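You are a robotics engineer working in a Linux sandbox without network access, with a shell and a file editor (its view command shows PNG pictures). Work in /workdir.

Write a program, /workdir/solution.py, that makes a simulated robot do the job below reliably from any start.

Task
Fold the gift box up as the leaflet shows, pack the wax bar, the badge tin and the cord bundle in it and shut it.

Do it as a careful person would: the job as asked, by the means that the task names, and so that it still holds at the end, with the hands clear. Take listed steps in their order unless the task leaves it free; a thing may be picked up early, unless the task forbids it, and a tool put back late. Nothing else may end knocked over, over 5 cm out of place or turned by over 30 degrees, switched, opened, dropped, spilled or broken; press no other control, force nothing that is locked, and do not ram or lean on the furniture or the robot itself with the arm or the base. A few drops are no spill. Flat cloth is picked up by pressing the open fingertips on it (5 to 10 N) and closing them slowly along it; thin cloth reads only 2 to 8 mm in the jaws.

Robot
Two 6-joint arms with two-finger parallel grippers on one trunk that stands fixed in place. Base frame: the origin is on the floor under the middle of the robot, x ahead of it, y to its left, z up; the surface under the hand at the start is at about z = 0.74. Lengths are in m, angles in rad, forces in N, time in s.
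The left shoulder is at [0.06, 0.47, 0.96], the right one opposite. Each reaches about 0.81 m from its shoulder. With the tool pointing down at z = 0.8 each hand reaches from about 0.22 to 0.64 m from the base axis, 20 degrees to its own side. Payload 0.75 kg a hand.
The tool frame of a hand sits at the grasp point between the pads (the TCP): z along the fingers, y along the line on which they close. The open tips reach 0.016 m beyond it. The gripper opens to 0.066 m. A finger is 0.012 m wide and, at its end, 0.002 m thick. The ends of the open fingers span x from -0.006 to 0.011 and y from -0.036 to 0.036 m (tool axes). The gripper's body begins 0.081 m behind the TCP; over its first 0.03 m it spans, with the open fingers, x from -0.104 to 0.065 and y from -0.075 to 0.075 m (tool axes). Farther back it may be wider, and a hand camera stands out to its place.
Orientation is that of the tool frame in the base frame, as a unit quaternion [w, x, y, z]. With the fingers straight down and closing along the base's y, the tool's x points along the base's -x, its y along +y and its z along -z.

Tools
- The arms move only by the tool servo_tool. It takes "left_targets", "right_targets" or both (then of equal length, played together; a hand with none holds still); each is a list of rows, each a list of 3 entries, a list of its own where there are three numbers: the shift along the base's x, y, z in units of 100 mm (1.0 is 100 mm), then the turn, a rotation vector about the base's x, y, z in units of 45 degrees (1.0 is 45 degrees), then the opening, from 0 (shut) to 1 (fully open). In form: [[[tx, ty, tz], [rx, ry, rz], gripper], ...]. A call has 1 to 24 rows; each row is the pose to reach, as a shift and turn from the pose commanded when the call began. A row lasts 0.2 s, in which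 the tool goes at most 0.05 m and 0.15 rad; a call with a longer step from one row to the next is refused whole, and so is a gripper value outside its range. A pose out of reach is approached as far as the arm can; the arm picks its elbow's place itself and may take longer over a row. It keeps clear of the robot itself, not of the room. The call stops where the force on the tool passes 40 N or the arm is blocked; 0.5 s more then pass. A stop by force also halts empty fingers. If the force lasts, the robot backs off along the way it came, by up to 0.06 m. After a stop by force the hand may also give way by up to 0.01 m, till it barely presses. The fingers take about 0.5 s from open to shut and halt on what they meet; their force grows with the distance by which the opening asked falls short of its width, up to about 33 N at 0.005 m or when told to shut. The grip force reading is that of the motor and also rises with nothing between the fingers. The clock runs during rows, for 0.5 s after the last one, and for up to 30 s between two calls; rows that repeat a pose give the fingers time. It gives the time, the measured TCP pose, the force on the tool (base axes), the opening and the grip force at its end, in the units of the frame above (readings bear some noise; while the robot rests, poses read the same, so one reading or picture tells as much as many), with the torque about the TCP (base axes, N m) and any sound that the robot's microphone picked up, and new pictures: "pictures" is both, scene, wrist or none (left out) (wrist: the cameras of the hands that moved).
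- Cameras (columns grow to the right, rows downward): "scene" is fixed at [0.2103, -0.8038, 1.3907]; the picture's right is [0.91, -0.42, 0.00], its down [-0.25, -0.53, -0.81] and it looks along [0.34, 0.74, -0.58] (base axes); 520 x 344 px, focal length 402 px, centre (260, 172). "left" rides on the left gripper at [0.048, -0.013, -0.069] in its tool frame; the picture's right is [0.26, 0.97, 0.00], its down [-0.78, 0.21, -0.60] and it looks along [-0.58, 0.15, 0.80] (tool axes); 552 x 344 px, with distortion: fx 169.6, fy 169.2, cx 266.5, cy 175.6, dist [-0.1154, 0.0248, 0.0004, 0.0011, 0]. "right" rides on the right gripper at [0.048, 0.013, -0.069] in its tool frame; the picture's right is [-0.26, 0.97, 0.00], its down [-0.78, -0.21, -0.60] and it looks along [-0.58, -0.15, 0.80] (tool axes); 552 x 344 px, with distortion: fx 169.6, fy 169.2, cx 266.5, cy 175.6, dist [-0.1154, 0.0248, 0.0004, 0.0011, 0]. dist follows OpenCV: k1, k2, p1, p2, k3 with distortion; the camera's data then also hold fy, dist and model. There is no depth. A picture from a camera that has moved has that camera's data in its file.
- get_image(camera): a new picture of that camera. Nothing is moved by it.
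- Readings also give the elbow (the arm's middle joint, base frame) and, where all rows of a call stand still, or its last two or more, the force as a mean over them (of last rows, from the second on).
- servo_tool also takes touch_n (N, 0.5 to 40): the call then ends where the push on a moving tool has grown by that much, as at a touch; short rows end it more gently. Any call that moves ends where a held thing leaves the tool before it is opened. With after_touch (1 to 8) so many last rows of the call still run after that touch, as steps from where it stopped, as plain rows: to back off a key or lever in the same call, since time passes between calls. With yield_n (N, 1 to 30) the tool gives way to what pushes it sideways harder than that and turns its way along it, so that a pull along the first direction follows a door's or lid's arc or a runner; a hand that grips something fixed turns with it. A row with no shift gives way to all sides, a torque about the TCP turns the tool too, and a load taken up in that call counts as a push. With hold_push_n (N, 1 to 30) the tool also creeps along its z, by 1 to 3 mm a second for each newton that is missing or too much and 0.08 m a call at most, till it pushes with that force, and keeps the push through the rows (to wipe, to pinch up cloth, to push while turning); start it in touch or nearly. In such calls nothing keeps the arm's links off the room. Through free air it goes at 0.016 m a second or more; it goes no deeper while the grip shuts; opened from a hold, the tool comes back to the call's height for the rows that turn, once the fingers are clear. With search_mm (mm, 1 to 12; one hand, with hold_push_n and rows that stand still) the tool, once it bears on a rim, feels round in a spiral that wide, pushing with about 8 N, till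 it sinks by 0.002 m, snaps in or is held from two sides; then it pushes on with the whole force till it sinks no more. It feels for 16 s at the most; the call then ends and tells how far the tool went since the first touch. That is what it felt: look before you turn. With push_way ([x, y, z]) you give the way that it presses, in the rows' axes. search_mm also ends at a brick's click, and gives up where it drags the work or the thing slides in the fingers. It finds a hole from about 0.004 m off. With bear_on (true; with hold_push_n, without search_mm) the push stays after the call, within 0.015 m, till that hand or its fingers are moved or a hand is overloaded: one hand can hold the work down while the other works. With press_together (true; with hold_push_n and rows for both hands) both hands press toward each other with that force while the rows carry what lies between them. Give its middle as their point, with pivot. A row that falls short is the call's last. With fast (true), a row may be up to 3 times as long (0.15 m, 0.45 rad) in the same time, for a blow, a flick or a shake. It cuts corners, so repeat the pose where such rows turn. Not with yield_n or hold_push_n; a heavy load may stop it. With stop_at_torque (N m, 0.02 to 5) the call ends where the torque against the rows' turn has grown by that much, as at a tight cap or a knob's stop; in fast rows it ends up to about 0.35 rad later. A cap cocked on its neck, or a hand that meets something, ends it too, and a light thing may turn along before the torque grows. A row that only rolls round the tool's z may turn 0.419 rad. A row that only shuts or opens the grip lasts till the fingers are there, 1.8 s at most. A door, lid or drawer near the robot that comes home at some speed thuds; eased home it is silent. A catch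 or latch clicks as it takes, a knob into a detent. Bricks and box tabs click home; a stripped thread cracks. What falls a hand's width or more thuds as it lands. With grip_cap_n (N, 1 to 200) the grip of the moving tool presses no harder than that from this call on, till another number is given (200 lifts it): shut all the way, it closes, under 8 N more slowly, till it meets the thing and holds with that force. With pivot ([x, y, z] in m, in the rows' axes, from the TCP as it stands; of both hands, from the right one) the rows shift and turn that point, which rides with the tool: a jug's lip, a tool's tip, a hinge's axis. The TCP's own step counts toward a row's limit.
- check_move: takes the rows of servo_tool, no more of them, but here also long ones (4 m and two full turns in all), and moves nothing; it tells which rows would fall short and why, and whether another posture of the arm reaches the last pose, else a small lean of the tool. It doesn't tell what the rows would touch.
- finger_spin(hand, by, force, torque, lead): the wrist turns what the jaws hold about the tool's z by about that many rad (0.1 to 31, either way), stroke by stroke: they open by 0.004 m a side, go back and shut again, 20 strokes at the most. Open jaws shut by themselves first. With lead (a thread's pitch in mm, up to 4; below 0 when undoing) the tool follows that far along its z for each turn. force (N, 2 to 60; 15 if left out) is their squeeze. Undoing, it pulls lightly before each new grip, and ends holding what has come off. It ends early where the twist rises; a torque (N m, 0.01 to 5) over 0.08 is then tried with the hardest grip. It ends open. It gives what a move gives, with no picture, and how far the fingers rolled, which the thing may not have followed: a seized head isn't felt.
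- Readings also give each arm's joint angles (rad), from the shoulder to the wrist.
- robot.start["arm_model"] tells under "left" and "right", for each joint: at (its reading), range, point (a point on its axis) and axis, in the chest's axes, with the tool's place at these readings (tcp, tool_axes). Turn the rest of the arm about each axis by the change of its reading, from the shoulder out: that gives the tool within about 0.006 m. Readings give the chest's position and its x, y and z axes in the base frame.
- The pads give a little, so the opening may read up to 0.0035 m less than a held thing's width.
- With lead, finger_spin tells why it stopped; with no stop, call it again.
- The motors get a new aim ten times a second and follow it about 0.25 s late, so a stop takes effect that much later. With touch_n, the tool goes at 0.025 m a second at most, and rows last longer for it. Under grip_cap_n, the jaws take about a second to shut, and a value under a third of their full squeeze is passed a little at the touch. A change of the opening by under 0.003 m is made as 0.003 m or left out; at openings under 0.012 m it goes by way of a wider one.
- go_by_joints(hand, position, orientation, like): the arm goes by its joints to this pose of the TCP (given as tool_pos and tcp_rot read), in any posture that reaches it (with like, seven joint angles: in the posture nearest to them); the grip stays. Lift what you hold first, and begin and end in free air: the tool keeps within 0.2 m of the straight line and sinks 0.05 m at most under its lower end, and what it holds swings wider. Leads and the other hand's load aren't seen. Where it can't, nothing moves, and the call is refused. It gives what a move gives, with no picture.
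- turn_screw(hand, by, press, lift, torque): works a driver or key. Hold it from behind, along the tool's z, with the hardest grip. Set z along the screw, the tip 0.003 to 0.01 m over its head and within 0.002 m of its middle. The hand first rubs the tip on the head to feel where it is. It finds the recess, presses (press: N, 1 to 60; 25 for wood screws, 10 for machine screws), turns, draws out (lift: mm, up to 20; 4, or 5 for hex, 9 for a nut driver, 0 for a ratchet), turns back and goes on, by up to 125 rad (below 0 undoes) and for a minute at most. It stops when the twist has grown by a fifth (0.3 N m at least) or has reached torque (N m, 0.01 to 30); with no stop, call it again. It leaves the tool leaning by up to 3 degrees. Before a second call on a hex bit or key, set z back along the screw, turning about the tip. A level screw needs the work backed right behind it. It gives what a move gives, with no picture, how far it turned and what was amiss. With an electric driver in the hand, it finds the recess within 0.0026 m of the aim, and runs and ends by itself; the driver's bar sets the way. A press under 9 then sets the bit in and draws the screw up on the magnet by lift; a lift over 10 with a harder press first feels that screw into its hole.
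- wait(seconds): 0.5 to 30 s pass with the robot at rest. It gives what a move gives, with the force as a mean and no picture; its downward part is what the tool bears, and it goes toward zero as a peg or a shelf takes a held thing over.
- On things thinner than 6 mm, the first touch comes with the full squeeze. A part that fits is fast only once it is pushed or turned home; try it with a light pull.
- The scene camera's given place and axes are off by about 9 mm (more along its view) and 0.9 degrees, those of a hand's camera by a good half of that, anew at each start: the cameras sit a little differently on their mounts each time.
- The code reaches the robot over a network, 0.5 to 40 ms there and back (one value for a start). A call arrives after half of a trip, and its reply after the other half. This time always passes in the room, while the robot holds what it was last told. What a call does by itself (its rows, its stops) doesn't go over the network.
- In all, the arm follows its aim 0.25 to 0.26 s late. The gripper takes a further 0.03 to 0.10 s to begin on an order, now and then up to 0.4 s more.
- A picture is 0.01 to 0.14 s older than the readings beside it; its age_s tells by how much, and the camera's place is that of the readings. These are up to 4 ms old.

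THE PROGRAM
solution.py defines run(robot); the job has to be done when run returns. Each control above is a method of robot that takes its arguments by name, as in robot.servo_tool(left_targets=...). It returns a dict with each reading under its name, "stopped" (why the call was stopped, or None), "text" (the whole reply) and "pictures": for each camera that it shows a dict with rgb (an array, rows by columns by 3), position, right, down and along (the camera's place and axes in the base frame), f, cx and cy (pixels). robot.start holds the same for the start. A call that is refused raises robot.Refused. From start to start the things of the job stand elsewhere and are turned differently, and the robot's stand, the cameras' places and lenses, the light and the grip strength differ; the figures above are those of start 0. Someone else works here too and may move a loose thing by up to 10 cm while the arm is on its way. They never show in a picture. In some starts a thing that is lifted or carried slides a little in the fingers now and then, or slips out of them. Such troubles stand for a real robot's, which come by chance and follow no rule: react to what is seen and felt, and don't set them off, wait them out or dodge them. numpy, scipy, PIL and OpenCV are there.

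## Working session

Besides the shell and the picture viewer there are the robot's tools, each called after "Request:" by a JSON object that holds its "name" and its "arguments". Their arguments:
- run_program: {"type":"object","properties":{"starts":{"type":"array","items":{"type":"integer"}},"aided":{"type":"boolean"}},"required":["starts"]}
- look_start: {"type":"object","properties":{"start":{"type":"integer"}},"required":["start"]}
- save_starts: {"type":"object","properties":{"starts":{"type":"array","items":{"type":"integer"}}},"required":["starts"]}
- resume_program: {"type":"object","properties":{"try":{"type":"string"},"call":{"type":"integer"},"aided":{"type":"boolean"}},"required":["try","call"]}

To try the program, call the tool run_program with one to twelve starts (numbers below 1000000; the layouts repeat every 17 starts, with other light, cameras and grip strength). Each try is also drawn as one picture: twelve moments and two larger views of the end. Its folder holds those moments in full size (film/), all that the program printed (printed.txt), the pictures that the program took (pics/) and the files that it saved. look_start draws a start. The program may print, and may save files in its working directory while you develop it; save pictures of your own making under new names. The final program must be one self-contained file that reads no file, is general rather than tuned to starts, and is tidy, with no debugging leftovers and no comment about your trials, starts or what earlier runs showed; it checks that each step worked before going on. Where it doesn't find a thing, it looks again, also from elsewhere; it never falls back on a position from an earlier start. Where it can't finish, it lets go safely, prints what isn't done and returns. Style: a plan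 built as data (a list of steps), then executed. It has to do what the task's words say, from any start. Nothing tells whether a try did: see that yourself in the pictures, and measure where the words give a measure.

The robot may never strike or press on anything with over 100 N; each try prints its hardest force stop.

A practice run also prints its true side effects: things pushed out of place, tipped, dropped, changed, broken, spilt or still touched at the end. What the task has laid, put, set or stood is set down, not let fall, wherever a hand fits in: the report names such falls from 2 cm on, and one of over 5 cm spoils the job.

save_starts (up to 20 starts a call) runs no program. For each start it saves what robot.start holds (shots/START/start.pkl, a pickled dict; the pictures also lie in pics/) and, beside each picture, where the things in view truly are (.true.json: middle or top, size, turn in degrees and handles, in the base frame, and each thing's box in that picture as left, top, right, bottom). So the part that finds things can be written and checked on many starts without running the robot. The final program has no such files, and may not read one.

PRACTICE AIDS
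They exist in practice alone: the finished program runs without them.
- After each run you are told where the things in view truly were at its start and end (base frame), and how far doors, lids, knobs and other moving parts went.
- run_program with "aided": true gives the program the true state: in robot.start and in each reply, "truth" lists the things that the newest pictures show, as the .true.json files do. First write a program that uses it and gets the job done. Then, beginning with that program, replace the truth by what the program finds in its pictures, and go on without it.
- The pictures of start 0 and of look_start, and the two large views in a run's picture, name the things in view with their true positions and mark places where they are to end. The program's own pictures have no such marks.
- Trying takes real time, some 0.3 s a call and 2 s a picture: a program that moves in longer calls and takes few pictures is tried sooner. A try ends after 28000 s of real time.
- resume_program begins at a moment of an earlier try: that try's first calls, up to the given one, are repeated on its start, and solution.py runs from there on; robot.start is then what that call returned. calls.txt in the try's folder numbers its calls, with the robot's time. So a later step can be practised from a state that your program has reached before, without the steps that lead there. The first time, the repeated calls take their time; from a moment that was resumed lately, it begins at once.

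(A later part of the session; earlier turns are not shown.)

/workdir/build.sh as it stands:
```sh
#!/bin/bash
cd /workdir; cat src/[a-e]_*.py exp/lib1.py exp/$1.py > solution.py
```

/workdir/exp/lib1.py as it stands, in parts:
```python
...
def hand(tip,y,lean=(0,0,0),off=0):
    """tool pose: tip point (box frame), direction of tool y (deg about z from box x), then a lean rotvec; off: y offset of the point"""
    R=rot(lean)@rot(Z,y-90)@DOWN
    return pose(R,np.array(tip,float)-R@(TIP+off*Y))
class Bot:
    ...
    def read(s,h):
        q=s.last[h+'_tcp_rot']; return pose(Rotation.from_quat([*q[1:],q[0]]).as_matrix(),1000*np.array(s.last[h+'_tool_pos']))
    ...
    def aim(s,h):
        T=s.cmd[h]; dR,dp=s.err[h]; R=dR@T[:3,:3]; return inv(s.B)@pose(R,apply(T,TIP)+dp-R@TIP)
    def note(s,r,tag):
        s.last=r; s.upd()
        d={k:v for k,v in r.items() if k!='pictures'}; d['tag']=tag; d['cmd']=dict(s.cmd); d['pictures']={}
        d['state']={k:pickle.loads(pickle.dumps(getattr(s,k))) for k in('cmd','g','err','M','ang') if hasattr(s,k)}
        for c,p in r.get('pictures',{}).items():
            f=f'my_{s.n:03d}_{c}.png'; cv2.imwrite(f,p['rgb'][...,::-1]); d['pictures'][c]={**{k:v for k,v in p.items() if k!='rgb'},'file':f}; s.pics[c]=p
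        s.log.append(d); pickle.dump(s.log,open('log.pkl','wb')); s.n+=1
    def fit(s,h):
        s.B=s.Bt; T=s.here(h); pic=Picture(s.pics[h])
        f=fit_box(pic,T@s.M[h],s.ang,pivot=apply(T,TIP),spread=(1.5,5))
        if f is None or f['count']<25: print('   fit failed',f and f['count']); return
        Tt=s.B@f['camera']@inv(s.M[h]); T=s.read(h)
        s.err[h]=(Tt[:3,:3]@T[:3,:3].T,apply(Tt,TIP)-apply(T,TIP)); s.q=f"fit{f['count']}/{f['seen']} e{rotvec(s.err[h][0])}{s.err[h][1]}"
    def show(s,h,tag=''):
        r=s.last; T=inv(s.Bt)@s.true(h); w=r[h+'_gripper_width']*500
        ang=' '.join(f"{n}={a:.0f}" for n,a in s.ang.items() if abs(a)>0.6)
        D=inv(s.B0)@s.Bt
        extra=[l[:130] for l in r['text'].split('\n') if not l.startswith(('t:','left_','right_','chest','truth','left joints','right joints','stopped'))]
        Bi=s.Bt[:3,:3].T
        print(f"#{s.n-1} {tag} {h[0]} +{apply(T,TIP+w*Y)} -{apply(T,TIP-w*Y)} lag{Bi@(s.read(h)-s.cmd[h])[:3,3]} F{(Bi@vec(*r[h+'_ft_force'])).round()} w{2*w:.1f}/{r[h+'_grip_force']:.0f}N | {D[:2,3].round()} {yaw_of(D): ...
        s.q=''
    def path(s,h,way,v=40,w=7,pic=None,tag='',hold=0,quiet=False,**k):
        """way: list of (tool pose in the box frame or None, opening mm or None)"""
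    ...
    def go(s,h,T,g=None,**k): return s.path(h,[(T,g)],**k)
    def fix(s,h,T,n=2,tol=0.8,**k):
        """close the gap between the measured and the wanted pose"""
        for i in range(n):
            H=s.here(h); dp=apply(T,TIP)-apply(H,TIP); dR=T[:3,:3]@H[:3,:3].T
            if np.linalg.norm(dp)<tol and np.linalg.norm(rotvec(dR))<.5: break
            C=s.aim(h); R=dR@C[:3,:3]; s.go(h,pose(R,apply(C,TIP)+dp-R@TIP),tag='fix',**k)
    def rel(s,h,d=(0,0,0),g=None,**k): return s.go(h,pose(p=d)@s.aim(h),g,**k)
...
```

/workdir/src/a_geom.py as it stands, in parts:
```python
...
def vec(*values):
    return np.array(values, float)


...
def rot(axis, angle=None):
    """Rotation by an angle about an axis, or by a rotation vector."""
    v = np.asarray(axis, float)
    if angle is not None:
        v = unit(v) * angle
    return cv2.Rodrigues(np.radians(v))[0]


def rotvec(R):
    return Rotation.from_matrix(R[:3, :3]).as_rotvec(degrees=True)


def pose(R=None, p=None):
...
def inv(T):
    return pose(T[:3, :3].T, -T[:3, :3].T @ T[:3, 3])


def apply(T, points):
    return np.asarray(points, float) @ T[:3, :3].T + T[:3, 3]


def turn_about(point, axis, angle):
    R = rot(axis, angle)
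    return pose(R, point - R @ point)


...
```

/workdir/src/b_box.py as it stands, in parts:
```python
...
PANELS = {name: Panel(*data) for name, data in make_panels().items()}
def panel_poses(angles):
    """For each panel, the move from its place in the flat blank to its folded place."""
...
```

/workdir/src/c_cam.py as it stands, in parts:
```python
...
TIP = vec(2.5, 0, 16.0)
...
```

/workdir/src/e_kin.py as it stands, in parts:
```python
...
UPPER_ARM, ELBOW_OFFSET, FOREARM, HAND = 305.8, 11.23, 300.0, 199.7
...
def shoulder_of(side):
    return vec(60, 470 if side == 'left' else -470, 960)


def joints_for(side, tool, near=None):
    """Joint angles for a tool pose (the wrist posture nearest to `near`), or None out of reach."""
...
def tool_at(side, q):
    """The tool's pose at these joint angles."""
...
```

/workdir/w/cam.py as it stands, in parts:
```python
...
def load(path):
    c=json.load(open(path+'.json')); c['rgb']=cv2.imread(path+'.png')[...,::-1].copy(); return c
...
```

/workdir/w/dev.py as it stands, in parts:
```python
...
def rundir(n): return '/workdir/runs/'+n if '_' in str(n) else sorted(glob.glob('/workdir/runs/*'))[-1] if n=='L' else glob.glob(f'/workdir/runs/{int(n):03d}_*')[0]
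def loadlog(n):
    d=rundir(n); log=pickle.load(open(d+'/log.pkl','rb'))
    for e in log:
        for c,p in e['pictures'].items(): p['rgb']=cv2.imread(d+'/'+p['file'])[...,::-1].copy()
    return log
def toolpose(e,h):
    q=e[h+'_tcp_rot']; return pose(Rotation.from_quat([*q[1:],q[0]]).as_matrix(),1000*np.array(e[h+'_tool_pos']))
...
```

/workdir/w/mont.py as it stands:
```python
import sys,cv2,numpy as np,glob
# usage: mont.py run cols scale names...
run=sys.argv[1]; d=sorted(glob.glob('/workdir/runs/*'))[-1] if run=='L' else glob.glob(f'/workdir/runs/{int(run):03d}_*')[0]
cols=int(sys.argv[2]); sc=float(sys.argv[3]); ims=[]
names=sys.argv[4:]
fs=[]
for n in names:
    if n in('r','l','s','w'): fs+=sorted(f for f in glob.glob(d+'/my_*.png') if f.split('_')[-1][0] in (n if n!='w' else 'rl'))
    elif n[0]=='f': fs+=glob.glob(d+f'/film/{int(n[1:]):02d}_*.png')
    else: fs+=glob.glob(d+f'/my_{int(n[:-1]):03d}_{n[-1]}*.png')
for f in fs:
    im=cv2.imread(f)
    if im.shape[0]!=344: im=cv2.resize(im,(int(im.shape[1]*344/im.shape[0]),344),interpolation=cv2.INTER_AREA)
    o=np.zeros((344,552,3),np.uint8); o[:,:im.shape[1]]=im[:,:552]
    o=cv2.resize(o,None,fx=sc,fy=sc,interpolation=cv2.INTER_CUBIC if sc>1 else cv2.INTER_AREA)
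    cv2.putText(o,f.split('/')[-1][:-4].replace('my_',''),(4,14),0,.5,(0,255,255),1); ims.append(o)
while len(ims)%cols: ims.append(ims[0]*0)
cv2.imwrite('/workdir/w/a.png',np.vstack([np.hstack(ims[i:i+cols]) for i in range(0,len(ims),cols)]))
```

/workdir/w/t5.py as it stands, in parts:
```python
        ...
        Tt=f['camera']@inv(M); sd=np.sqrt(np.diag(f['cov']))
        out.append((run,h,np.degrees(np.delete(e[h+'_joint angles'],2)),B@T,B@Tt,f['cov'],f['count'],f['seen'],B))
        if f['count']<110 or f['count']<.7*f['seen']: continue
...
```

```bash
cd /workdir; cat > w/t6.py <<'EOF'
exec(open('/workdir/w/dev.py').read())
np.set_printoptions(precision=2)
D=pickle.load(open('/workdir/w/cal.pkl','rb'))
def chain(side,q):
    s=-1 if side=='left' else 1
    R1=rot(Z,s*q[0]); S=shoulder_of(side); E=S+UPPER_ARM*(R1@rot(Y,q[1]+ELBOW_OFFSET))[:,2]; F=R1@rot(Y,q[1]+q[2]); W=E+FOREARM*F[:,2]
    R4=F@rot(Z,s*q[3]); R=R4@rot(Y,q[4])@rot(Z,s*q[5]); tip=W+HAND*R[:,2]+R@TIP
    ax=[s*Z,R1[:,1],R1[:,1],s*F[:,2],R4[:,1],s*R[:,2]]; pt=[S,S,E,W,W,W]
    J=np.array([np.r_[a,np.radians(1)*np.cross(a,tip-p)] for a,p in zip(ax,pt)]).T
    ms=[(0.8,(S+E)*.3+E*.4,1),(0.75,(E+W)/2+.1*(W-E),2),(0.1,W,4),(0.9,W+R@[-10,0,85],5)]
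    tau=np.array([sum(m*np.cross(c-pt[j],-Z)@ax[j]*9.81e-3 for m,c,k in ms if k>=j) for j in range(6)])
    return J,tau,R
for key in [('005_start0','right'),('005_start13','right')]:
  for mode in ['off','off+tool','off+sag','off+sag+tool','off+sag+tool+bl']:
    A=[];b=[];raw=[]
    for run,h,q,T,Tt,cov,c,s,B in D:
        if (run,h)!=key: continue
        J,tau,R=chain(h,q); tip=apply(T,TIP)
        cols=[J]; sig=[[1.]*6]
        if 'sag' in mode: cols+=[(J*tau)[:,1:5]]; sig+=[[.5,.5,1,1]]
        if 'bl' in mode: cols+=[(J*np.tanh(tau/.05))[:,3:6]]; sig+=[[.5]*3]
        cols+=[np.block([[R,np.zeros((3,3))],[np.zeros((3,3)),R]])]; sig+=[[.3,.3,.3]+[5. if 'tool' in mode else .01]*3]
        G=np.zeros((6,3)); G[3,0]=G[4,1]=1; G[2,2]=1; G[3:,2]=np.radians(1)*np.cross(Z,tip-B[:3,3]); cols+=[G]; sig+=[[.5,.5,.3]]
        y=np.r_[rotvec(Tt@inv(T)),apply(Tt,TIP)-tip]; BB=np.kron(np.eye(2),B[:3,:3]); C=BB@cov@BB.T+np.diag([.1]*3+[.4]*3)**2
        L=np.linalg.inv(np.linalg.cholesky(C)); A.append(L@np.hstack(cols)); b.append(L@y); raw.append((np.hstack(cols),y))
    sig=np.concatenate(sig); A=np.vstack(A); b=np.concatenate(b)
    x=np.linalg.solve(A.T@A+np.diag(1/sig**2),A.T@b)
    print(key[0],mode,'chi',(A@x-b).std().round(2),'rms',np.sqrt(np.mean([(a@x-y)**2 for a,y in raw],0)),'\n    ',x)
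EOF
python3 w/t6.py
```

```text
005_start0 off chi 1.02 rms [0.15 0.29 0.13 1.15 0.96 0.73] 
     [-0.12 -0.4   0.53  1.24 -1.84 -0.82  0.06  0.16 -0.15  0.01  0.   -0.   -2.67 -2.01  0.29]
005_start0 off+tool chi 0.92 rms [0.17 0.26 0.13 0.88 0.95 0.69] 
     [-0.12 -0.33  0.47  1.23 -1.81 -0.9   0.08  0.08 -0.08  0.6   0.17 -0.27 -2.64 -1.98  0.27]
005_start0 off+sag chi 0.97 rms [0.16 0.3  0.12 1.16 0.92 0.73] 
     [-0.13 -0.77  0.63  1.27 -1.87 -0.78  0.03  0.02  0.39 -0.    0.04  0.16 -0.16  0.01  0.    0.   -1.98 -1.53  0.32]
005_start0 off+sag+tool chi 0.86 rms [0.17 0.26 0.12 0.91 0.92 0.7 ] 
     [-0.14 -0.84  0.64  1.26 -1.88 -0.88  0.04  0.03  0.38 -0.1   0.07  0.09 -0.08  0.66  0.22  0.12 -1.81 -1.42  0.31]
005_start0 off+sag+tool+bl chi 0.85 rms [0.17 0.26 0.12 0.91 0.93 0.7 ] 
     [-0.14 -0.84  0.64  1.26 -1.88 -0.88  0.04  0.03  0.38 -0.13 -0.    0.01  0.1   0.07  0.09 -0.08  0.65  0.23  0.11 -1.82 -1.42  0.31]
005_start13 off chi 1.0 rms [0.21 0.19 0.16 1.02 1.12 0.71] 
     [-0.26 -0.34  0.22  1.45 -0.78 -2.08  0.41  0.15 -0.26  0.    0.   -0.   -1.11 -1.05 -0.11]
005_start13 off+tool chi 0.7 rms [0.18 0.17 0.16 0.78 0.64 0.67] 
     [-0.25 -0.25  0.23  1.43 -0.84 -2.13  0.46  0.04 -0.19  0.78  0.4  -0.93 -0.91 -0.86 -0.1 ]
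005_start13 off+sag chi 0.88 rms [0.22 0.2  0.15 0.92 0.96 0.69] 
     [-0.25 -0.43 -0.02  1.42 -0.77 -2.1   0.    0.08  0.6   0.29  0.41  0.07 -0.25  0.    0.   -0.   -0.78 -0.72 -0.14]
005_start13 off+sag+tool chi 0.69 rms [0.19 0.18 0.15 0.81 0.61 0.71] 
     [-0.25 -0.36  0.06  1.42 -0.82 -2.13 -0.    0.07  0.32  0.03  0.46  0.02 -0.19  0.73  0.39 -0.39 -0.71 -0.66 -0.11]
005_start13 off+sag+tool+bl chi 0.68 rms [0.18 0.18 0.15 0.79 0.62 0.72] 
     [-0.25 -0.42  0.11  1.43 -0.82 -2.1   0.    0.06  0.17  0.29  0.04 -0.06 -0.    0.46  0.01 -0.19  0.74  0.41 -0.28 -0.68 -0.64 -0.07]
```

```bash
cd /workdir; cat >> exp/lib1.py <<'EOF'
    def press(s,h,F,step=2,n=10,d=(0,0,-1)):
        d=vec(*d)
        for i in range(n):
            f=-(s.B[:3,:3]@d)@vec(*s.last[h+'_ft_force'])
            if f>F-1.5: break
            s.rel(h,d*np.clip((F-f)/3.5,.7,step),quiet=True,tag='press')
        s.show(h,'pressed')
EOF
cat > exp/e2.py <<'EOF'
def run(robot):
    s=Bot(robot); h='right'
    s.fit(h)
    H=lambda z,x=-98: hand((x,0,z),0,(0,-2.8,0))
    s.go(h,H(50),pic='wrist',tag='high')
    s.go(h,H(8),tag='hover')
    s.fix(h,H(7),2,quiet=True)
    s.press(h,12)
    s.go(h,None,52,tag='close',grip_cap_n=6,pic='wrist',hold=4)
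    C=s.aim(h); w=s.last['right_gripper_width']*1e3; piv=apply(C,TIP+w/2*Y)
    for a in (1,2,3,4,6,10,15,25,35,45):
        s.go(h,turn_about(piv,Y,a)@C,tag=f'rot{a}',w=.5 if a<8 else 2,pic='both' if a in(15,45) else None)
    s.go(h,None,66,tag='open')
    s.rel(h,(-10,0,0),tag='out')
    s.rel(h,(-10,0,80),tag='up',pic='both')
EOF
./build.sh e2
```

```text
(no output)
```

Request:
{"name": "run_program", "arguments": {"starts": [0], "aided": true}}

```text
start 0: the program ran to its end; ended at 31 s after 22 calls; force stops 0; side effects: none; picture: runs/006_start0/film.png
truly, at the start (base frame, m): gift box middle [0.423, -0.214, 0.741], turned 26.0 degrees; wax bar middle [0.605, 0.078, 0.749], turned -110.0 degrees; gift box inside top [0.422, -0.213, 0.743], turned 26.0 degrees; badge tin middle [0.432, 0.215, 0.749], turned -55.0 degrees; cord bundle middle [0.718, 0.209, 0.749], turned 79.0 degrees; gift box back wall middle [0.376, -0.118, 0.741], turned to -0.0 degrees (shut 90.0, open 0.0); gift box right back ear middle [0.468, -0.074, 0.741], turned to 0.0 degrees (shut 90.0, open 0.0); gift box left back ear middle [0.284, -0.162, 0.741], turned to 0.0 degrees (shut 90.0, open 0.0); gift box lid middle [0.332, -0.026, 0.741], turned to 0.0 degrees (shut 90.0, open 0.0); gift box right side middle [0.515, -0.17, 0.741], turned to -0.0 degrees (shut 90.0, open 0.0); gift box left side middle [0.33, -0.258, 0.741], turned to -0.0 degrees (shut 90.0, open 0.0); gift box right lid wing middle [0.414, 0.017, 0.741], turned to 0.0 degrees (shut 90.0, open 0.0); gift box left lid wing middle [0.248, -0.062, 0.741], turned to 0.0 degrees (shut 90.0, open 0.0); gift box front wall middle [0.469, -0.311, 0.741], turned to -0.0 degrees (shut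 90.0, open 0.0); gift box right front ear middle [0.561, -0.267, 0.741], turned to -0.0 degrees (shut 90.0, open 0.0); gift box left front ear middle [0.377, -0.355, 0.741], turned to -0.0 degrees (shut 90.0, open 0.0)
truly, at the end (base frame, m): gift box middle [0.421, -0.215, 0.742], turned 25.0 degrees; wax bar middle [0.605, 0.078, 0.749], turned -110.0 degrees; gift box inside top [0.421, -0.214, 0.743], turned 25.0 degrees; badge tin middle [0.432, 0.215, 0.749], turned -55.0 degrees; cord bundle middle [0.718, 0.209, 0.749], turned 79.0 degrees; gift box left side middle [0.329, -0.258, 0.744], turned to 5.8 degrees (shut 90.0, open 0.0); gift box left front ear middle [0.374, -0.356, 0.744], turned to 0.0 degrees (shut 90.0, open 0.0); gift box left back ear middle [0.284, -0.162, 0.744], turned to 0.0 degrees (shut 90.0, open 0.0); gift box front wall middle [0.467, -0.312, 0.742], turned to 0.0 degrees (shut 90.0, open 0.0); gift box back wall middle [0.376, -0.118, 0.742], turned to 0.0 degrees (shut 90.0, open 0.0); gift box wall top middle [0.479, -0.339, 0.742], turned to -0.0 degrees (shut 90.0, open 0.0); gift box inner wall middle [0.491, -0.364, 0.742], turned to -0.0 degrees (shut 90.0, open 0.0); gift box right side middle [0.514, -0.172, 0.742], turned to 0.0 degrees (shut 90.0, open 0.0); gift box left lid wing middle [0.248, -0.061, 0.742], turned to 0.0 degrees (shut 90.0, open 0.0); gift box right front ear middle [0.559, -0.269, 0.742], turned to 0.0 degrees (shut 90.0, open 0.0); gift box right back ear middle [0.469, -0.075, 0.742], turned to 0.0 degrees (shut 90.0, open 0.0)
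truly, parts that move: gift box back wall turns from 90 (shut) to 0 (open) degrees: -0 at the start, -0 to -0 on the way, 0 at the end; gift box right back ear turns from 90 (shut) to 0 (open) degrees: 0 at the start, 0 to 0 on the way, 0 at the end; gift box left back ear turns from 90 (shut) to 0 (open) degrees: 0 at the start, 0 to 0 on the way, 0 at the end; gift box lid turns from 90 (shut) to 0 (open) degrees: 0 at the start, 0 to 0 on the way, 0 at the end; gift box right side turns from 90 (shut) to 0 (open) degrees: -0 at the start, -0 to -0 on the way, 0 at the end; gift box left side turns from 90 (shut) to 0 (open) degrees: -0 at the start, -0 to 16 on the way, 5.8 at the end; gift box right lid wing turns from 90 (shut) to 0 (open) degrees: 0 at the start, 0 to 0 on the way, 0 at the end; gift box left lid wing turns from 90 (shut) to 0 (open) degrees: 0 at the start, 0 to 0 on the way, 0 at the end
#1 high r +[-62.3   0.   60.3] -[-128.1   -0.2   56.7] lag[-0.2  1.5  8.9] F[1. 1. 2.] w65.9/0N | [0. 0.] -0y 0t z-0   fit97/102 e[ 1.9 -0.5  0.5][-0.6  2.7  0.3]
#2 hover r +[-65.4   0.2  19.3] -[-131.2   -0.1   15.5] lag[-0.4  0.4  9.5] F[1. 0. 2.] w65.9/0N | [0. 0.] -0y 0t z-0   
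#8 pressed r +[-66.5  -0.7   3.1] -[-132.3   -0.5    0.2] lag[-2.6  0.7 10. ] F[-3. -0. 11.] w65.9/0N | [0. 0.] -0y 0t z-0   
#9 close r +[-69.2   1.3   3.6] -[-126.4    1.4    1.7] lag[-2.6  0.9  9.7] F[-5. -1.  9.] w57.2/4N | [-2. -0.] -1y 0t z-0   fit69/92 e[ 1.3 -0.1 -0.7][-2.6  5.5  1.6]
#10 rot1 r +[-69.2   1.3   3.7] -[-126.4    1.5    2.6] lag[-2.7  0.9  9.7] F[-6. -0.  9.] w57.2/5N | [-2. -0.] -1y 0t z-0 side-=1  
#11 rot2 r +[-69.4   1.3   3.7] -[-126.6    1.4    3.7] lag[-2.8  0.8  9.8] F[-7. -0.  9.] w57.2/4N | [-2. -0.] -1y 0t z-0 side-=2  
#12 rot3 r +[-69.3   1.2   3.9] -[-126.5    1.3    4.6] lag[-2.8  0.8  9.8] F[-8. -0. 12.] w57.2/4N | [-2. -0.] -1y 0t z-0 side-=3  
#13 rot4 r +[-69.6   1.1   4. ] -[-126.8    1.2    5.7] lag[-3.1  0.7  9.9] F[-7. -1. 11.] w57.2/4N | [-2. -0.] -1y 0t z-0 side-=4  
#14 rot6 r +[-71.9   0.7   4.3] -[-127.2    0.8    8.1] lag[-3.1  0.8 10.2] F[-6. -1. 11.] w55.4/7N | [-1.  0.] -1y 0t z-0 side-=6  
#15 rot10 r +[-71.7   0.5   4.8] -[-126.3    0.6   12.2] lag[-2.9  0.6 10.6] F[-8. -2. 13.] w55.1/7N | [-1.  0.] -1y 0t z-0 side-=10  
#16 rot15 r +[-70.6   0.6   3.8] -[-124.4    0.7   15.8] lag[-2.8  0.5 11.1] F[-9. -2. 15.] w55.1/6N | [-1.  0.] -1y 0t z-0 side-=16  fit67/72 e[ 1.7 -0.1 -0.8][-1.9  6.1 -0.1]
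#17 rot25 r +[-70.6   0.1   5.3] -[-119.2    0.4   25.5] lag[-2.2 -0.1 10.4] F[-5. -1. 10.] w52.6/0N | [-1.  0.] -1y 0t z-0 side-=6  
#18 rot35 r +[-70.    0.1   6.4] -[-113.8    0.5   34.7] lag[-1.4 -0.1 11.1] F[-5. -2. 12.] w52.2/0N | [-1.  0.] -1y 0t z-0 side-=6  
#19 rot45 r +[-70.1   0.    4.6] -[-108.7    0.4   39.7] lag[-1.1 -0.4 12. ] F[-5. -1. 12.] w52.2/0N | [-1.  0.] -1y 0t z-0 side-=6  fit74/73 e[ 2.3 -0.4 -1.1][-2.9  5.8 -3.2]
#20 open r +[-69.7   0.2   4.6] -[-116.8    0.6   48.6] lag[-2.5 -0.1 16.3] F[-2. -0.  8.] w64.4/0N | [1. 0.] -1y 0t z-0 side-=6  
#21 out r +[-70.    0.    4.4] -[-118.4    0.5   46.9] lag[ 6.2 -0.3 15.7] F[ 9.  0. 15.] w64.4/0N | [1. 0.] -1y 0t z-0 side-=6  
#22 up r +[-82.4  -1.8  66.2] -[-130.4   -2.1  111.3] lag[ 0.3 -2.3 -1.9] F[ 7.  1. -2.] w65.9/0N | [-2. -0.] -1y 0t z0 side-=6  fit56/56 e[ 2.5 -0.1 -0.8][-2.1  5.3 -2.9]
```

```bash
cd /workdir; cat >> exp/lib1.py <<'EOF'
    def flap_pose(s,name,angle,r,along=0,sign=1,tiltx=0,off=0):
        """tool along the flap, tips r from the crease; tool y = sign * flap's inside normal"""
        p=PANELS[name]; P=panel_poses({**s.ang,name:angle})[name]
        z=-p.way; y=sign*Z; R=rot(Z,tiltx)@np.array([np.cross(y,z),y,z]).T
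        return P@pose(R,p.point+p.way*r+p.axis*along+Z*off-R@TIP)
EOF
cat > exp/e2.py <<'EOF'
def run(robot):
    s=Bot(robot); h='right'
    s.fit(h)
    H=lambda z,x=-98: hand((x,0,z),0,(0,-2.8,0))
    s.go(h,H(50),pic='wrist',tag='high')
    s.go(h,H(8),tag='hover')
    s.fix(h,H(7),2,quiet=True)
    s.press(h,18,3)
    s.go(h,None,45,tag='close',grip_cap_n=12,hold=1)
    C=s.aim(h); w=s.last['right_gripper_width']*1e3; piv=apply(C,TIP+w/2*Y)
    s.go(h,turn_about(piv,Y,3)@C,w=1,tag='rot3')
    for a in (15,30,45,55):
        s.go(h,turn_about(piv,Y,a)@C,tag=f'rot{a}',w=4,pic='both' if a in(45,) else None)
    s.go(h,None,66,tag='open')
    s.rel(h,(0,0,12),tag='out')
    s.rel(h,(-20,0,60),tag='up',pic='both')
    for a in (75,90,110,130):
        a0=s.ang['side-']
        if a0<25: return
        s.B=s.Bt
        s.go(h,s.flap_pose('side-',a0,80),24,tag='above',pic='wrist')
        s.go(h,s.flap_pose('side-',a0,25),24,tag='straddle')
        s.fix(h,s.flap_pose('side-',a0,25),1,quiet=True)
        s.go(h,None,0,tag='pinch',grip_cap_n=15)
        C=s.aim(h); p=PANELS['side-']
        s.path(h,[(turn_about(p.point,p.axis,t)@C,None) for t in np.linspace(0,a-a0,8)[1:]],tag=f'fold{a}',pic='both')
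        s.go(h,None,50,tag='release')
        s.go(h,s.aim(h)@pose(p=(0,0,-55)),tag='away')
    s.rel(h,(0,0,30),pic='both')
    for i in range(3):
        s.note(robot.wait(seconds=10),'wait'); s.show(h)
EOF
./build.sh e2
```

```text
(no output)
```

Request:
{"name": "run_program", "arguments": {"starts": [0], "aided": true}}

```text
start 0: the program ran to its end; ended at 108 s after 48 calls; force stops 0; side effects: none; picture: runs/007_start0/film.png
truly, at the start (base frame, m): gift box middle [0.423, -0.214, 0.741], turned 26.0 degrees; wax bar middle [0.605, 0.078, 0.749], turned -110.0 degrees; gift box inside top [0.422, -0.213, 0.743], turned 26.0 degrees; badge tin middle [0.432, 0.215, 0.749], turned -55.0 degrees; cord bundle middle [0.718, 0.209, 0.749], turned 79.0 degrees; gift box back wall middle [0.376, -0.118, 0.741], turned to -0.0 degrees (shut 90.0, open 0.0); gift box right back ear middle [0.468, -0.074, 0.741], turned to 0.0 degrees (shut 90.0, open 0.0); gift box left back ear middle [0.284, -0.162, 0.741], turned to 0.0 degrees (shut 90.0, open 0.0); gift box lid middle [0.332, -0.026, 0.741], turned to 0.0 degrees (shut 90.0, open 0.0); gift box right side middle [0.515, -0.17, 0.741], turned to -0.0 degrees (shut 90.0, open 0.0); gift box left side middle [0.33, -0.258, 0.741], turned to -0.0 degrees (shut 90.0, open 0.0); gift box right lid wing middle [0.414, 0.017, 0.741], turned to 0.0 degrees (shut 90.0, open 0.0); gift box left lid wing middle [0.248, -0.062, 0.741], turned to 0.0 degrees (shut 90.0, open 0.0); gift box front wall middle [0.469, -0.311, 0.741], turned to -0.0 degrees (shut 90.0, open 0.0); gift box right front ear middle [0.561, -0.267, 0.741], turned to -0.0 degrees (shut 90.0, open 0.0); gift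 box left front ear middle [0.377, -0.355, 0.741], turned to -0.0 degrees (shut 90.0, open 0.0)
truly, at the end (base frame, m): gift box middle [0.424, -0.213, 0.742], turned 25.0 degrees; gift box inside top [0.423, -0.212, 0.743], turned 25.0 degrees; badge tin middle [0.432, 0.215, 0.749], turned -55.0 degrees; cord bundle middle [0.718, 0.209, 0.749], turned 79.0 degrees; gift box left side middle [0.334, -0.256, 0.753], turned to 25.8 degrees (shut 90.0, open 0.0); gift box back wall middle [0.378, -0.116, 0.742], turned to 0.0 degrees (shut 90.0, open 0.0); gift box front wall middle [0.47, -0.31, 0.742], turned to 0.1 degrees (shut 90.0, open 0.0); gift box left back ear middle [0.289, -0.159, 0.753], turned to 0.0 degrees (shut 90.0, open 0.0); gift box left front ear middle [0.38, -0.353, 0.753], turned to 0.0 degrees (shut 90.0, open 0.0); gift box right side middle [0.516, -0.169, 0.742], turned to 0.0 degrees (shut 90.0, open 0.0); gift box wall top middle [0.482, -0.336, 0.742], turned to -0.0 degrees (shut 90.0, open 0.0); gift box inner wall middle [0.495, -0.362, 0.742], turned to -0.0 degrees (shut 90.0, open 0.0); gift box right back ear middle [0.471, -0.073, 0.742], turned to 0.0 degrees (shut 90.0, open 0.0); gift box right front ear middle [0.562, -0.267, 0.742], turned to 0.0 degrees (shut 90.0, open 0.0); gift box lid middle [0.335, -0.024, 0.742], turned to -0.0 degrees (shut 90.0, open 0.0); gift box left lid wing middle [0.25, -0.06, 0.742], turned to 0.0 degrees (shut 90.0, open 0.0)
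truly, parts that move: gift box back wall turns from 90 (shut) to 0 (open) degrees: -0 at the start, -0 to -0 on the way, 0 at the end; gift box right back ear turns from 90 (shut) to 0 (open) degrees: 0 at the start, 0 to 0 on the way, 0 at the end; gift box left back ear turns from 90 (shut) to 0 (open) degrees: 0 at the start, 0 to 0 on the way, 0 at the end; gift box lid turns from 90 (shut) to 0 (open) degrees: 0 at the start, 0 to 0 on the way, -0 at the end; gift box right side turns from 90 (shut) to 0 (open) degrees: -0 at the start, -0 to -0 on the way, 0 at the end; gift box left side turns from 90 (shut) to 0 (open) degrees: -0 at the start, -0 to 55.7 on the way, 25.8 at the end; gift box right lid wing turns from 90 (shut) to 0 (open) degrees: 0 at the start, 0 to 0 on the way, 0 at the end; gift box left lid wing turns from 90 (shut) to 0 (open) degrees: 0 at the start, 0 to 0 on the way, 0 at the end
d (1 is at the shoulder); short by 0.0 fit37/48 e[ 2.5 -0.6  0.3][-4.7  0.2 -4.4]
#36 release r +[-7.7 -2.  12.4] -[-40.7  -2.8  49.5] lag[-0.4 -0.1  0.9] F[-5. -1.  1.] w49.7/0N | [1. 0.] -1y 0t z0 side-=26  
#37 away r +[-4.5 -1.8 17.2] -[-37.7  -2.5  54.2] lag[0. 0. 0.] F[-13.  -2.   4.] w49.7/0N | [1. 0.] -1y 0t z0 side-=26  right hand out of reach, approached as far as the arm can: row 1 (row 1: joint 2 at its end (1 is at the shoulder); short by 0.023 
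#38 above r +[-88.  -3.  40.] -[-116.8   -2.9   26.7] lag[0. 0. 0.] F[ 5.  1. -2.] w31.7/0N | [1. 0.] -1y 0t z0 side-=26  right hand out of reach, approached as far as the arm can: row 12 (row 12: the arm can't take that pose from this posture; short b fit88/114 e[2.  0.5 0.1][-5.8 -0.8 -1.8]
#39 straddle r +[-91.6  -2.6  39.5] -[-113.    -2.4   29.3] lag[0. 0. 0.] F[ 4.  1. -3.] w23.8/0N | [1. 0.] -1y 0t z0 side-=26  right hand out of reach, approached as far as the arm can: row 1 (row 1: joint 6 at its end (1 is at the shoulder); short by 0.006 
#41 pinch r +[-103.6   -2.4   34.3] -[-103.6   -2.4   34.3] lag[-0.8  0.2  0.1] F[ 3.  1. -2.] w0.0/19N | [1. 0.] -1y 0t z0 side-=26  
#42 fold130 r +[-49.9   1.   28.7] -[-49.9   1.   28.7] lag[0. 0. 0.] F[-12.  -1.   2.] w0.0/20N | [1. 0.] -1y 0t z0 side-=26  right hand out of reach, approached as far as the arm can: row 18 (row 18: joint 2, 5 at its end (1 is at the shoulder); short by  fit25/50 e[2.2 0.1 0.1][-4.6 -0.2 -5.9]
#43 release r +[-36.4   1.1   8.2] -[-64.    1.   49.9] lag[-0.2 -0.   0.4] F[-4. -1.  1.] w50.0/0N | [1. 0.] -1y 0t z0 side-=26  
#44 away r +[-34.    2.2  11.5] -[-61.5   1.9  53.3] lag[0. 0. 0.] F[-13.  -2.   3.] w50.0/0N | [1. 0.] -1y 0t z0 side-=26  right hand out of reach, approached as far as the arm can: row 1 (row 1: joint 2, 5 at its end (1 is at the shoulder); short by 0. 
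#45  r +[-36.1   3.4  22.2] -[-63.8   3.6  63.8] lag[0. 0. 0.] F[12.  1. -4.] w50.0/0N | [1. 0.] -1y 0t z0 side-=26  right hand out of reach, approached as far as the arm can: row 1 (row 1: joint 5 at its end (1 is at the shoulder); short by 0.011 fit79/80 e[ 2.4 -0.3 -0.2][-5.   1.5 -5.3]
#46  r +[-36.1   3.3  23.8] -[-63.8   3.4  65.4] lag[ 0.  -0.2  1.6] F[ 5.  1. -3.] w50.0/0N | [1. 0.] -1y 0t z0 side-=26  
#47  r +[-36.1   3.   24.8] -[-63.8   3.2  66.4] lag[ 0.  -0.4  2.6] F[ 8.  1. -4.] w50.0/0N | [1. 0.] -1y 0t z0 side-=26  
#48  r +[-35.9   3.   25.7] -[-63.7   3.2  67.3] lag[ 0.1 -0.4  3.5] F[ 5.  1. -2.] w50.0/0N | [1. 0.] -1y 0t z0 side-=26
```

```bash
cd /workdir; head -24 runs/007_start0/printed.txt | cut -c1-260; python3 w/mont.py L 3 1.0 13r 13s 17r 17s 22r 22s
```

```text
#1 high r +[-61.9   0.7  60.2] -[-127.7    0.6   56.3] lag[0.1 2.  8.5] F[1. 1. 2.] w65.9/0N | [0. 0.] -0y 0t z-0   fit99/103 e[ 1.9 -0.5  0.4][-0.7  2.9  0.4]
#2 hover r +[-65.   -0.3  19.2] -[-130.8   -0.3   15.5] lag[-0.   0.   9.4] F[1. 0. 2.] w65.9/0N | [0. 0.] -0y 0t z-0   
#7 pressed r +[-68.   -1.1   2.7] -[-133.9   -1.3    0.1] lag[-2.7  0.5 12. ] F[-6. -1. 17.] w65.9/0N | [0. 0.] -0y 0t z-0   
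#8 close r +[-69.3  -1.6   2.7] -[-126.5   -2.6    0.2] lag[-1.1  0.8 12.1] F[-7. -1. 17.] w57.2/10N | [-1. -0.] -1y 0t z-0   
#9 rot3 r +[-69.5  -1.7   2.9] -[-126.7   -2.7    3. ] lag[-1.4  0.8 12.1] F[-7. -2. 14.] w57.2/10N | [-1. -0.] -1y 0t z-0 side-=3  
#10 rot15 r +[-69.1  -2.3   4.6] -[-124.4   -3.3   16.4] lag[-0.8  0.2 13.7] F[-7. -2. 17.] w56.5/9N | [-1. -0.] -1y 0t z-0 side-=17  
#11 rot30 r +[-71.   -3.1   6.6] -[-118.3   -3.7   31.2] lag[-1.2 -0.5 15.2] F[-7. -2. 18.] w53.3/7N | [-1. -0.] -1y 0t z-0 side-=33  
#12 rot45 r +[-77.4  -0.7   4. ] -[-112.    -0.7   37.1] lag[-3.5 -0.7 14.7] F[-9. -2. 17.] w47.9/10N | [-1. -0.] -1y 0t z-0 side-=46  fit69/71 e[ 1.8 -0.2 -0.5][-3.6  4.7 -3.7]
#13 rot55 r +[-76.3  -0.3   5.2] -[-104.6   -0.3   43.3] lag[-3.5  1.5 10.9] F[-9. -0. 10.] w47.5/9N | [-1. -0.] -1y 0t z-0 side-=56  
#14 open r +[-75.3  -1.6   4.8] -[-112.7   -1.7   57.2] lag[-5.1  1.5 17.4] F[-1. -0. 10.] w64.4/0N | [0. 1.] -1y 0t z-0 side-=26  
#15 out r +[-76.2  -1.1   4.9] -[-113.6   -1.3   57.3] lag[-5.1  1.5  5.5] F[-0. -0.  7.] w64.4/0N | [1. 0.] -1y 0t z-0 side-=26  
#16 up r +[-89.3  -3.   54.8] -[-128.6   -3.   107.8] lag[ 0.4 -0.3 -3. ] F[ 6. -0. -3.] w65.9/0N | [1. 0.] -1y 0t z0 side-=26  fit52/53 e[ 1.8  0.  -0.8][-3.4  4.8 -4.7]
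#17 above r +[-122.7   -5.4   61. ] -[-155.1   -5.7   45.4] lag[0. 0. 0.] F[ 5.  1. -1.] w36.0/0N | [1. 0.] -1y 0t z0 side-=26  right hand out of reach, approached as far as the arm can: row 12 (row 12: joint 6 at its end (1 is at the shoulder); short by 0.0 f
#18 straddle r +[-127.5   -3.5   59.9] -[-149.5   -3.8   49.1] lag[0. 0. 0.] F[ 4.  2. -1.] w24.5/0N | [1. 0.] -1y 0t z0 side-=26  right hand out of reach, approached as far as the arm can: row 1 (row 1: joint 6 at its end (1 is at the shoulder); short by 0.01
#20 pinch r +[-138.5   -3.5   54.6] -[-138.5   -3.5   54.6] lag[0.  0.1 0.1] F[ 4.  1. -1.] w0.0/6N | [1. 0.] -1y 0t z0 side-=26  
#21 fold75 r +[-76.8  -2.1  81.6] -[-76.8  -2.1  81.6] lag[-4.7  0.2 -0.6] F[-7. -1.  2.] w0.0/4N | [1. 0.] -1y 0t z0 side-=26  fit58/85 e[ 2.3 -0.8 -0.6][-2.8  3.9 -2.8]
#22 release r +[-53.4  -2.2  72.7] -[-100.    -1.9   90.9] lag[-4.6  0.3 -0.4] F[-1. -0. -0.] w50.0/0N | [1. 0.] -1y 0t z0 side-=26  
#23 away r +[-33.4  -1.7 115.2] -[-79.6  -1.4 134.2] lag[-4.2  0.9 -8.8] F[-2.  0. -2.] w50.0/0N | [1. 0.] -1y 0t z0 side-=26  
#24 above r +[-100.6   -3.5   79.2] -[-128.3   -4.1   63.2] lag[0. 0. 0.] F[ 4.  1. -1.] w32.0/0N | [1. 0.] -1y 0t z0 side-=26  right hand out of reach, approached as far as the arm can: row 9 (row 9: joint 6 at its end (1 is at the shoulder); short by 0.012 f
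#25 straddle r +[-104.    -2.4   77.5] -[-125.3   -2.9   65.3] lag[0. 0. 0.] F[ 4.  1. -0.] w24.5/0N | [1. 0.] -1y 0t z0 side-=26  right hand out of reach, approached as far as the arm can: row 1 (row 1: joint 6 at its end (1 is at the shoulder); short by 0.01
#27 pinch r +[-115.3   -2.4   71.8] -[-115.3   -2.4   71.8] lag[-0.3  0.3  0.6] F[ 3.  1. -3.] w0.0/23N | [1. 0.] -1y 0t z0 side-=26  
#28 fold90 r +[-28.2   0.4  66.1] -[-28.2   0.4  66.1] lag[-2.5  1.6  0.3] F[-9. -1.  1.] w0.0/24N | [1. 0.] -1y 0t z0 side-=26  fit64/84 e[ 2.5 -0.7 -0.7][-3.7  4.1 -2.8]
#29 release r +[-7.2 -0.3 52.3] -[-49.2  -0.2  79.5] lag[-2.4  1.1 -0. ] F[0. 0. 1.] w50.0/0N | [1. 0.] -1y 0t z0 side-=26  
#30 away r +[22.4 -0.4 96.2] -[-19.6  -0.5 123.3] lag[-2.7  2.  -2.3] F[-11.  -1.   0.] w50.0/0N | [1. 0.] -1y 0t z0 side-=26  
```

```bash
cd /workdir; cat > w/t7.py <<'EOF'
exec(open('/workdir/w/dev.py').read())
from scipy.optimize import least_squares
np.set_printoptions(precision=2)
src=open('/workdir/w/t6.py').read(); exec(src[src.index('def chain'):src.index('for key')].replace('+R@TIP',''))
for run,h,last in(('005_start0','right',59),('005_start13','right',99),('007_start0','right',16),('006_start0','right',22)):
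    log=pickle.load(open(rundir(run)+'/log.pkl','rb')); D=[]
    for e in log[1:last+1]:
        if 'out of reach' in e['text']: break
        q=np.degrees(np.delete(e[h+'_joint angles'],2)); q=joints_for(h,toolpose(e,h),q); J,tau,R=chain(h,q)
        t=J[:3].T@e[h+'_moment']+(J[3:]/np.radians(1)/1000).T@e[h+'_ft_force']
        if e['tag']!='travel': D.append((q,e['cmd'][h],t,tau,J))
    def res(x,full=False):
        r=[]
        for q,C,t,tau,J in D:
            C2=pose(C[:3,:3]@rot(x[:3]),C[:3,3]+x[3:6]); T=tool_at(h,q)
            d=np.r_[rotvec(T@inv(C2)),(T-C2)[:3,3]]-J@(x[6:12]*t+np.r_[0,x[12:16],0]*tau)
            r.append(d*[3,3,3,1,1,1])
        return np.array(r) if full else np.r_[np.ravel(r),x[6:]*.3]
    s=least_squares(res,np.zeros(16),loss='soft_l1'); x=s.x
    print(run,len(D),'off',x[:6],'deg/Nm',x[6:12],'sag',x[12:],'rms',res(x,True).std(0), 'start rot',rotvec(toolpose(log[0],h)[:3,:3].T@np.diag([-1.,1,-1])),'pos',toolpose(log[0],h)[:3,3]+x[3:6])
    print('   torque sd',np.std([d[2] for d in D],0),'mean',np.mean([d[2] for d in D],0))
EOF
python3 w/t7.py
```

```text
005_start0 35 off [-0.97 -1.06 -0.01  1.81  0.99  9.29] deg/Nm [ 0.2   0.78  0.14  0.1  -0.22  2.81] sag [0.09 0.18 0.55 0.39] rms [0.69 0.77 0.66 1.23 1.33 3.78] start rot [-0.92 -1.03  0.34] pos [ 393.21 -140.41  983.79]
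   torque sd [0.37 1.07 1.08 0.19 0.6  0.06] mean [-0.07  0.43  0.36 -0.07  0.09 -0.  ]
005_start13 40 off [-1.21 -0.84  0.1   1.28  0.72 10.62] deg/Nm [ 0.41  0.63  0.23  0.09 -0.06  2.57] sag [0.08 0.21 0.4  0.  ] rms [0.93 0.71 0.59 1.52 1.78 2.62] start rot [-1.03 -0.8   0.57] pos [ 348.88  -54.88 1026.72]
   torque sd [0.27 1.15 1.14 0.18 0.53 0.05] mean [-0.01  0.23 -0.1  -0.   -0.15  0.01]
007_start0 16 off [-1.29 -1.09 -0.24 -0.45  0.99 12.99] deg/Nm [0.3  0.25 0.02 0.9  0.49 0.68] sag [ 0.19 -0.1  -0.12 -0.11] rms [0.58 1.39 0.5  1.09 0.56 2.31] start rot [-0.92 -1.03  0.34] pos [ 390.95 -140.41  987.49]
   torque sd [0.21 1.85 0.81 0.1  1.17 0.07] mean [ 0.02 -2.61  0.09  0.01  1.06  0.03]
006_start0 22 off [-0.88 -1.18 -0.02 -0.97  0.37 10.3 ] deg/Nm [0.44 0.22 0.11 0.81 0.23 0.29] sag [ 0.1  -0.   -0.99  0.02] rms [0.53 0.82 0.4  0.76 0.62 2.23] start rot [-0.92 -1.03  0.34] pos [ 390.43 -141.03  984.8 ]
   torque sd [0.23 1.65 1.28 0.09 0.81 0.05] mean [ 0.05 -2.26  0.02  0.04  0.79  0.04]
```

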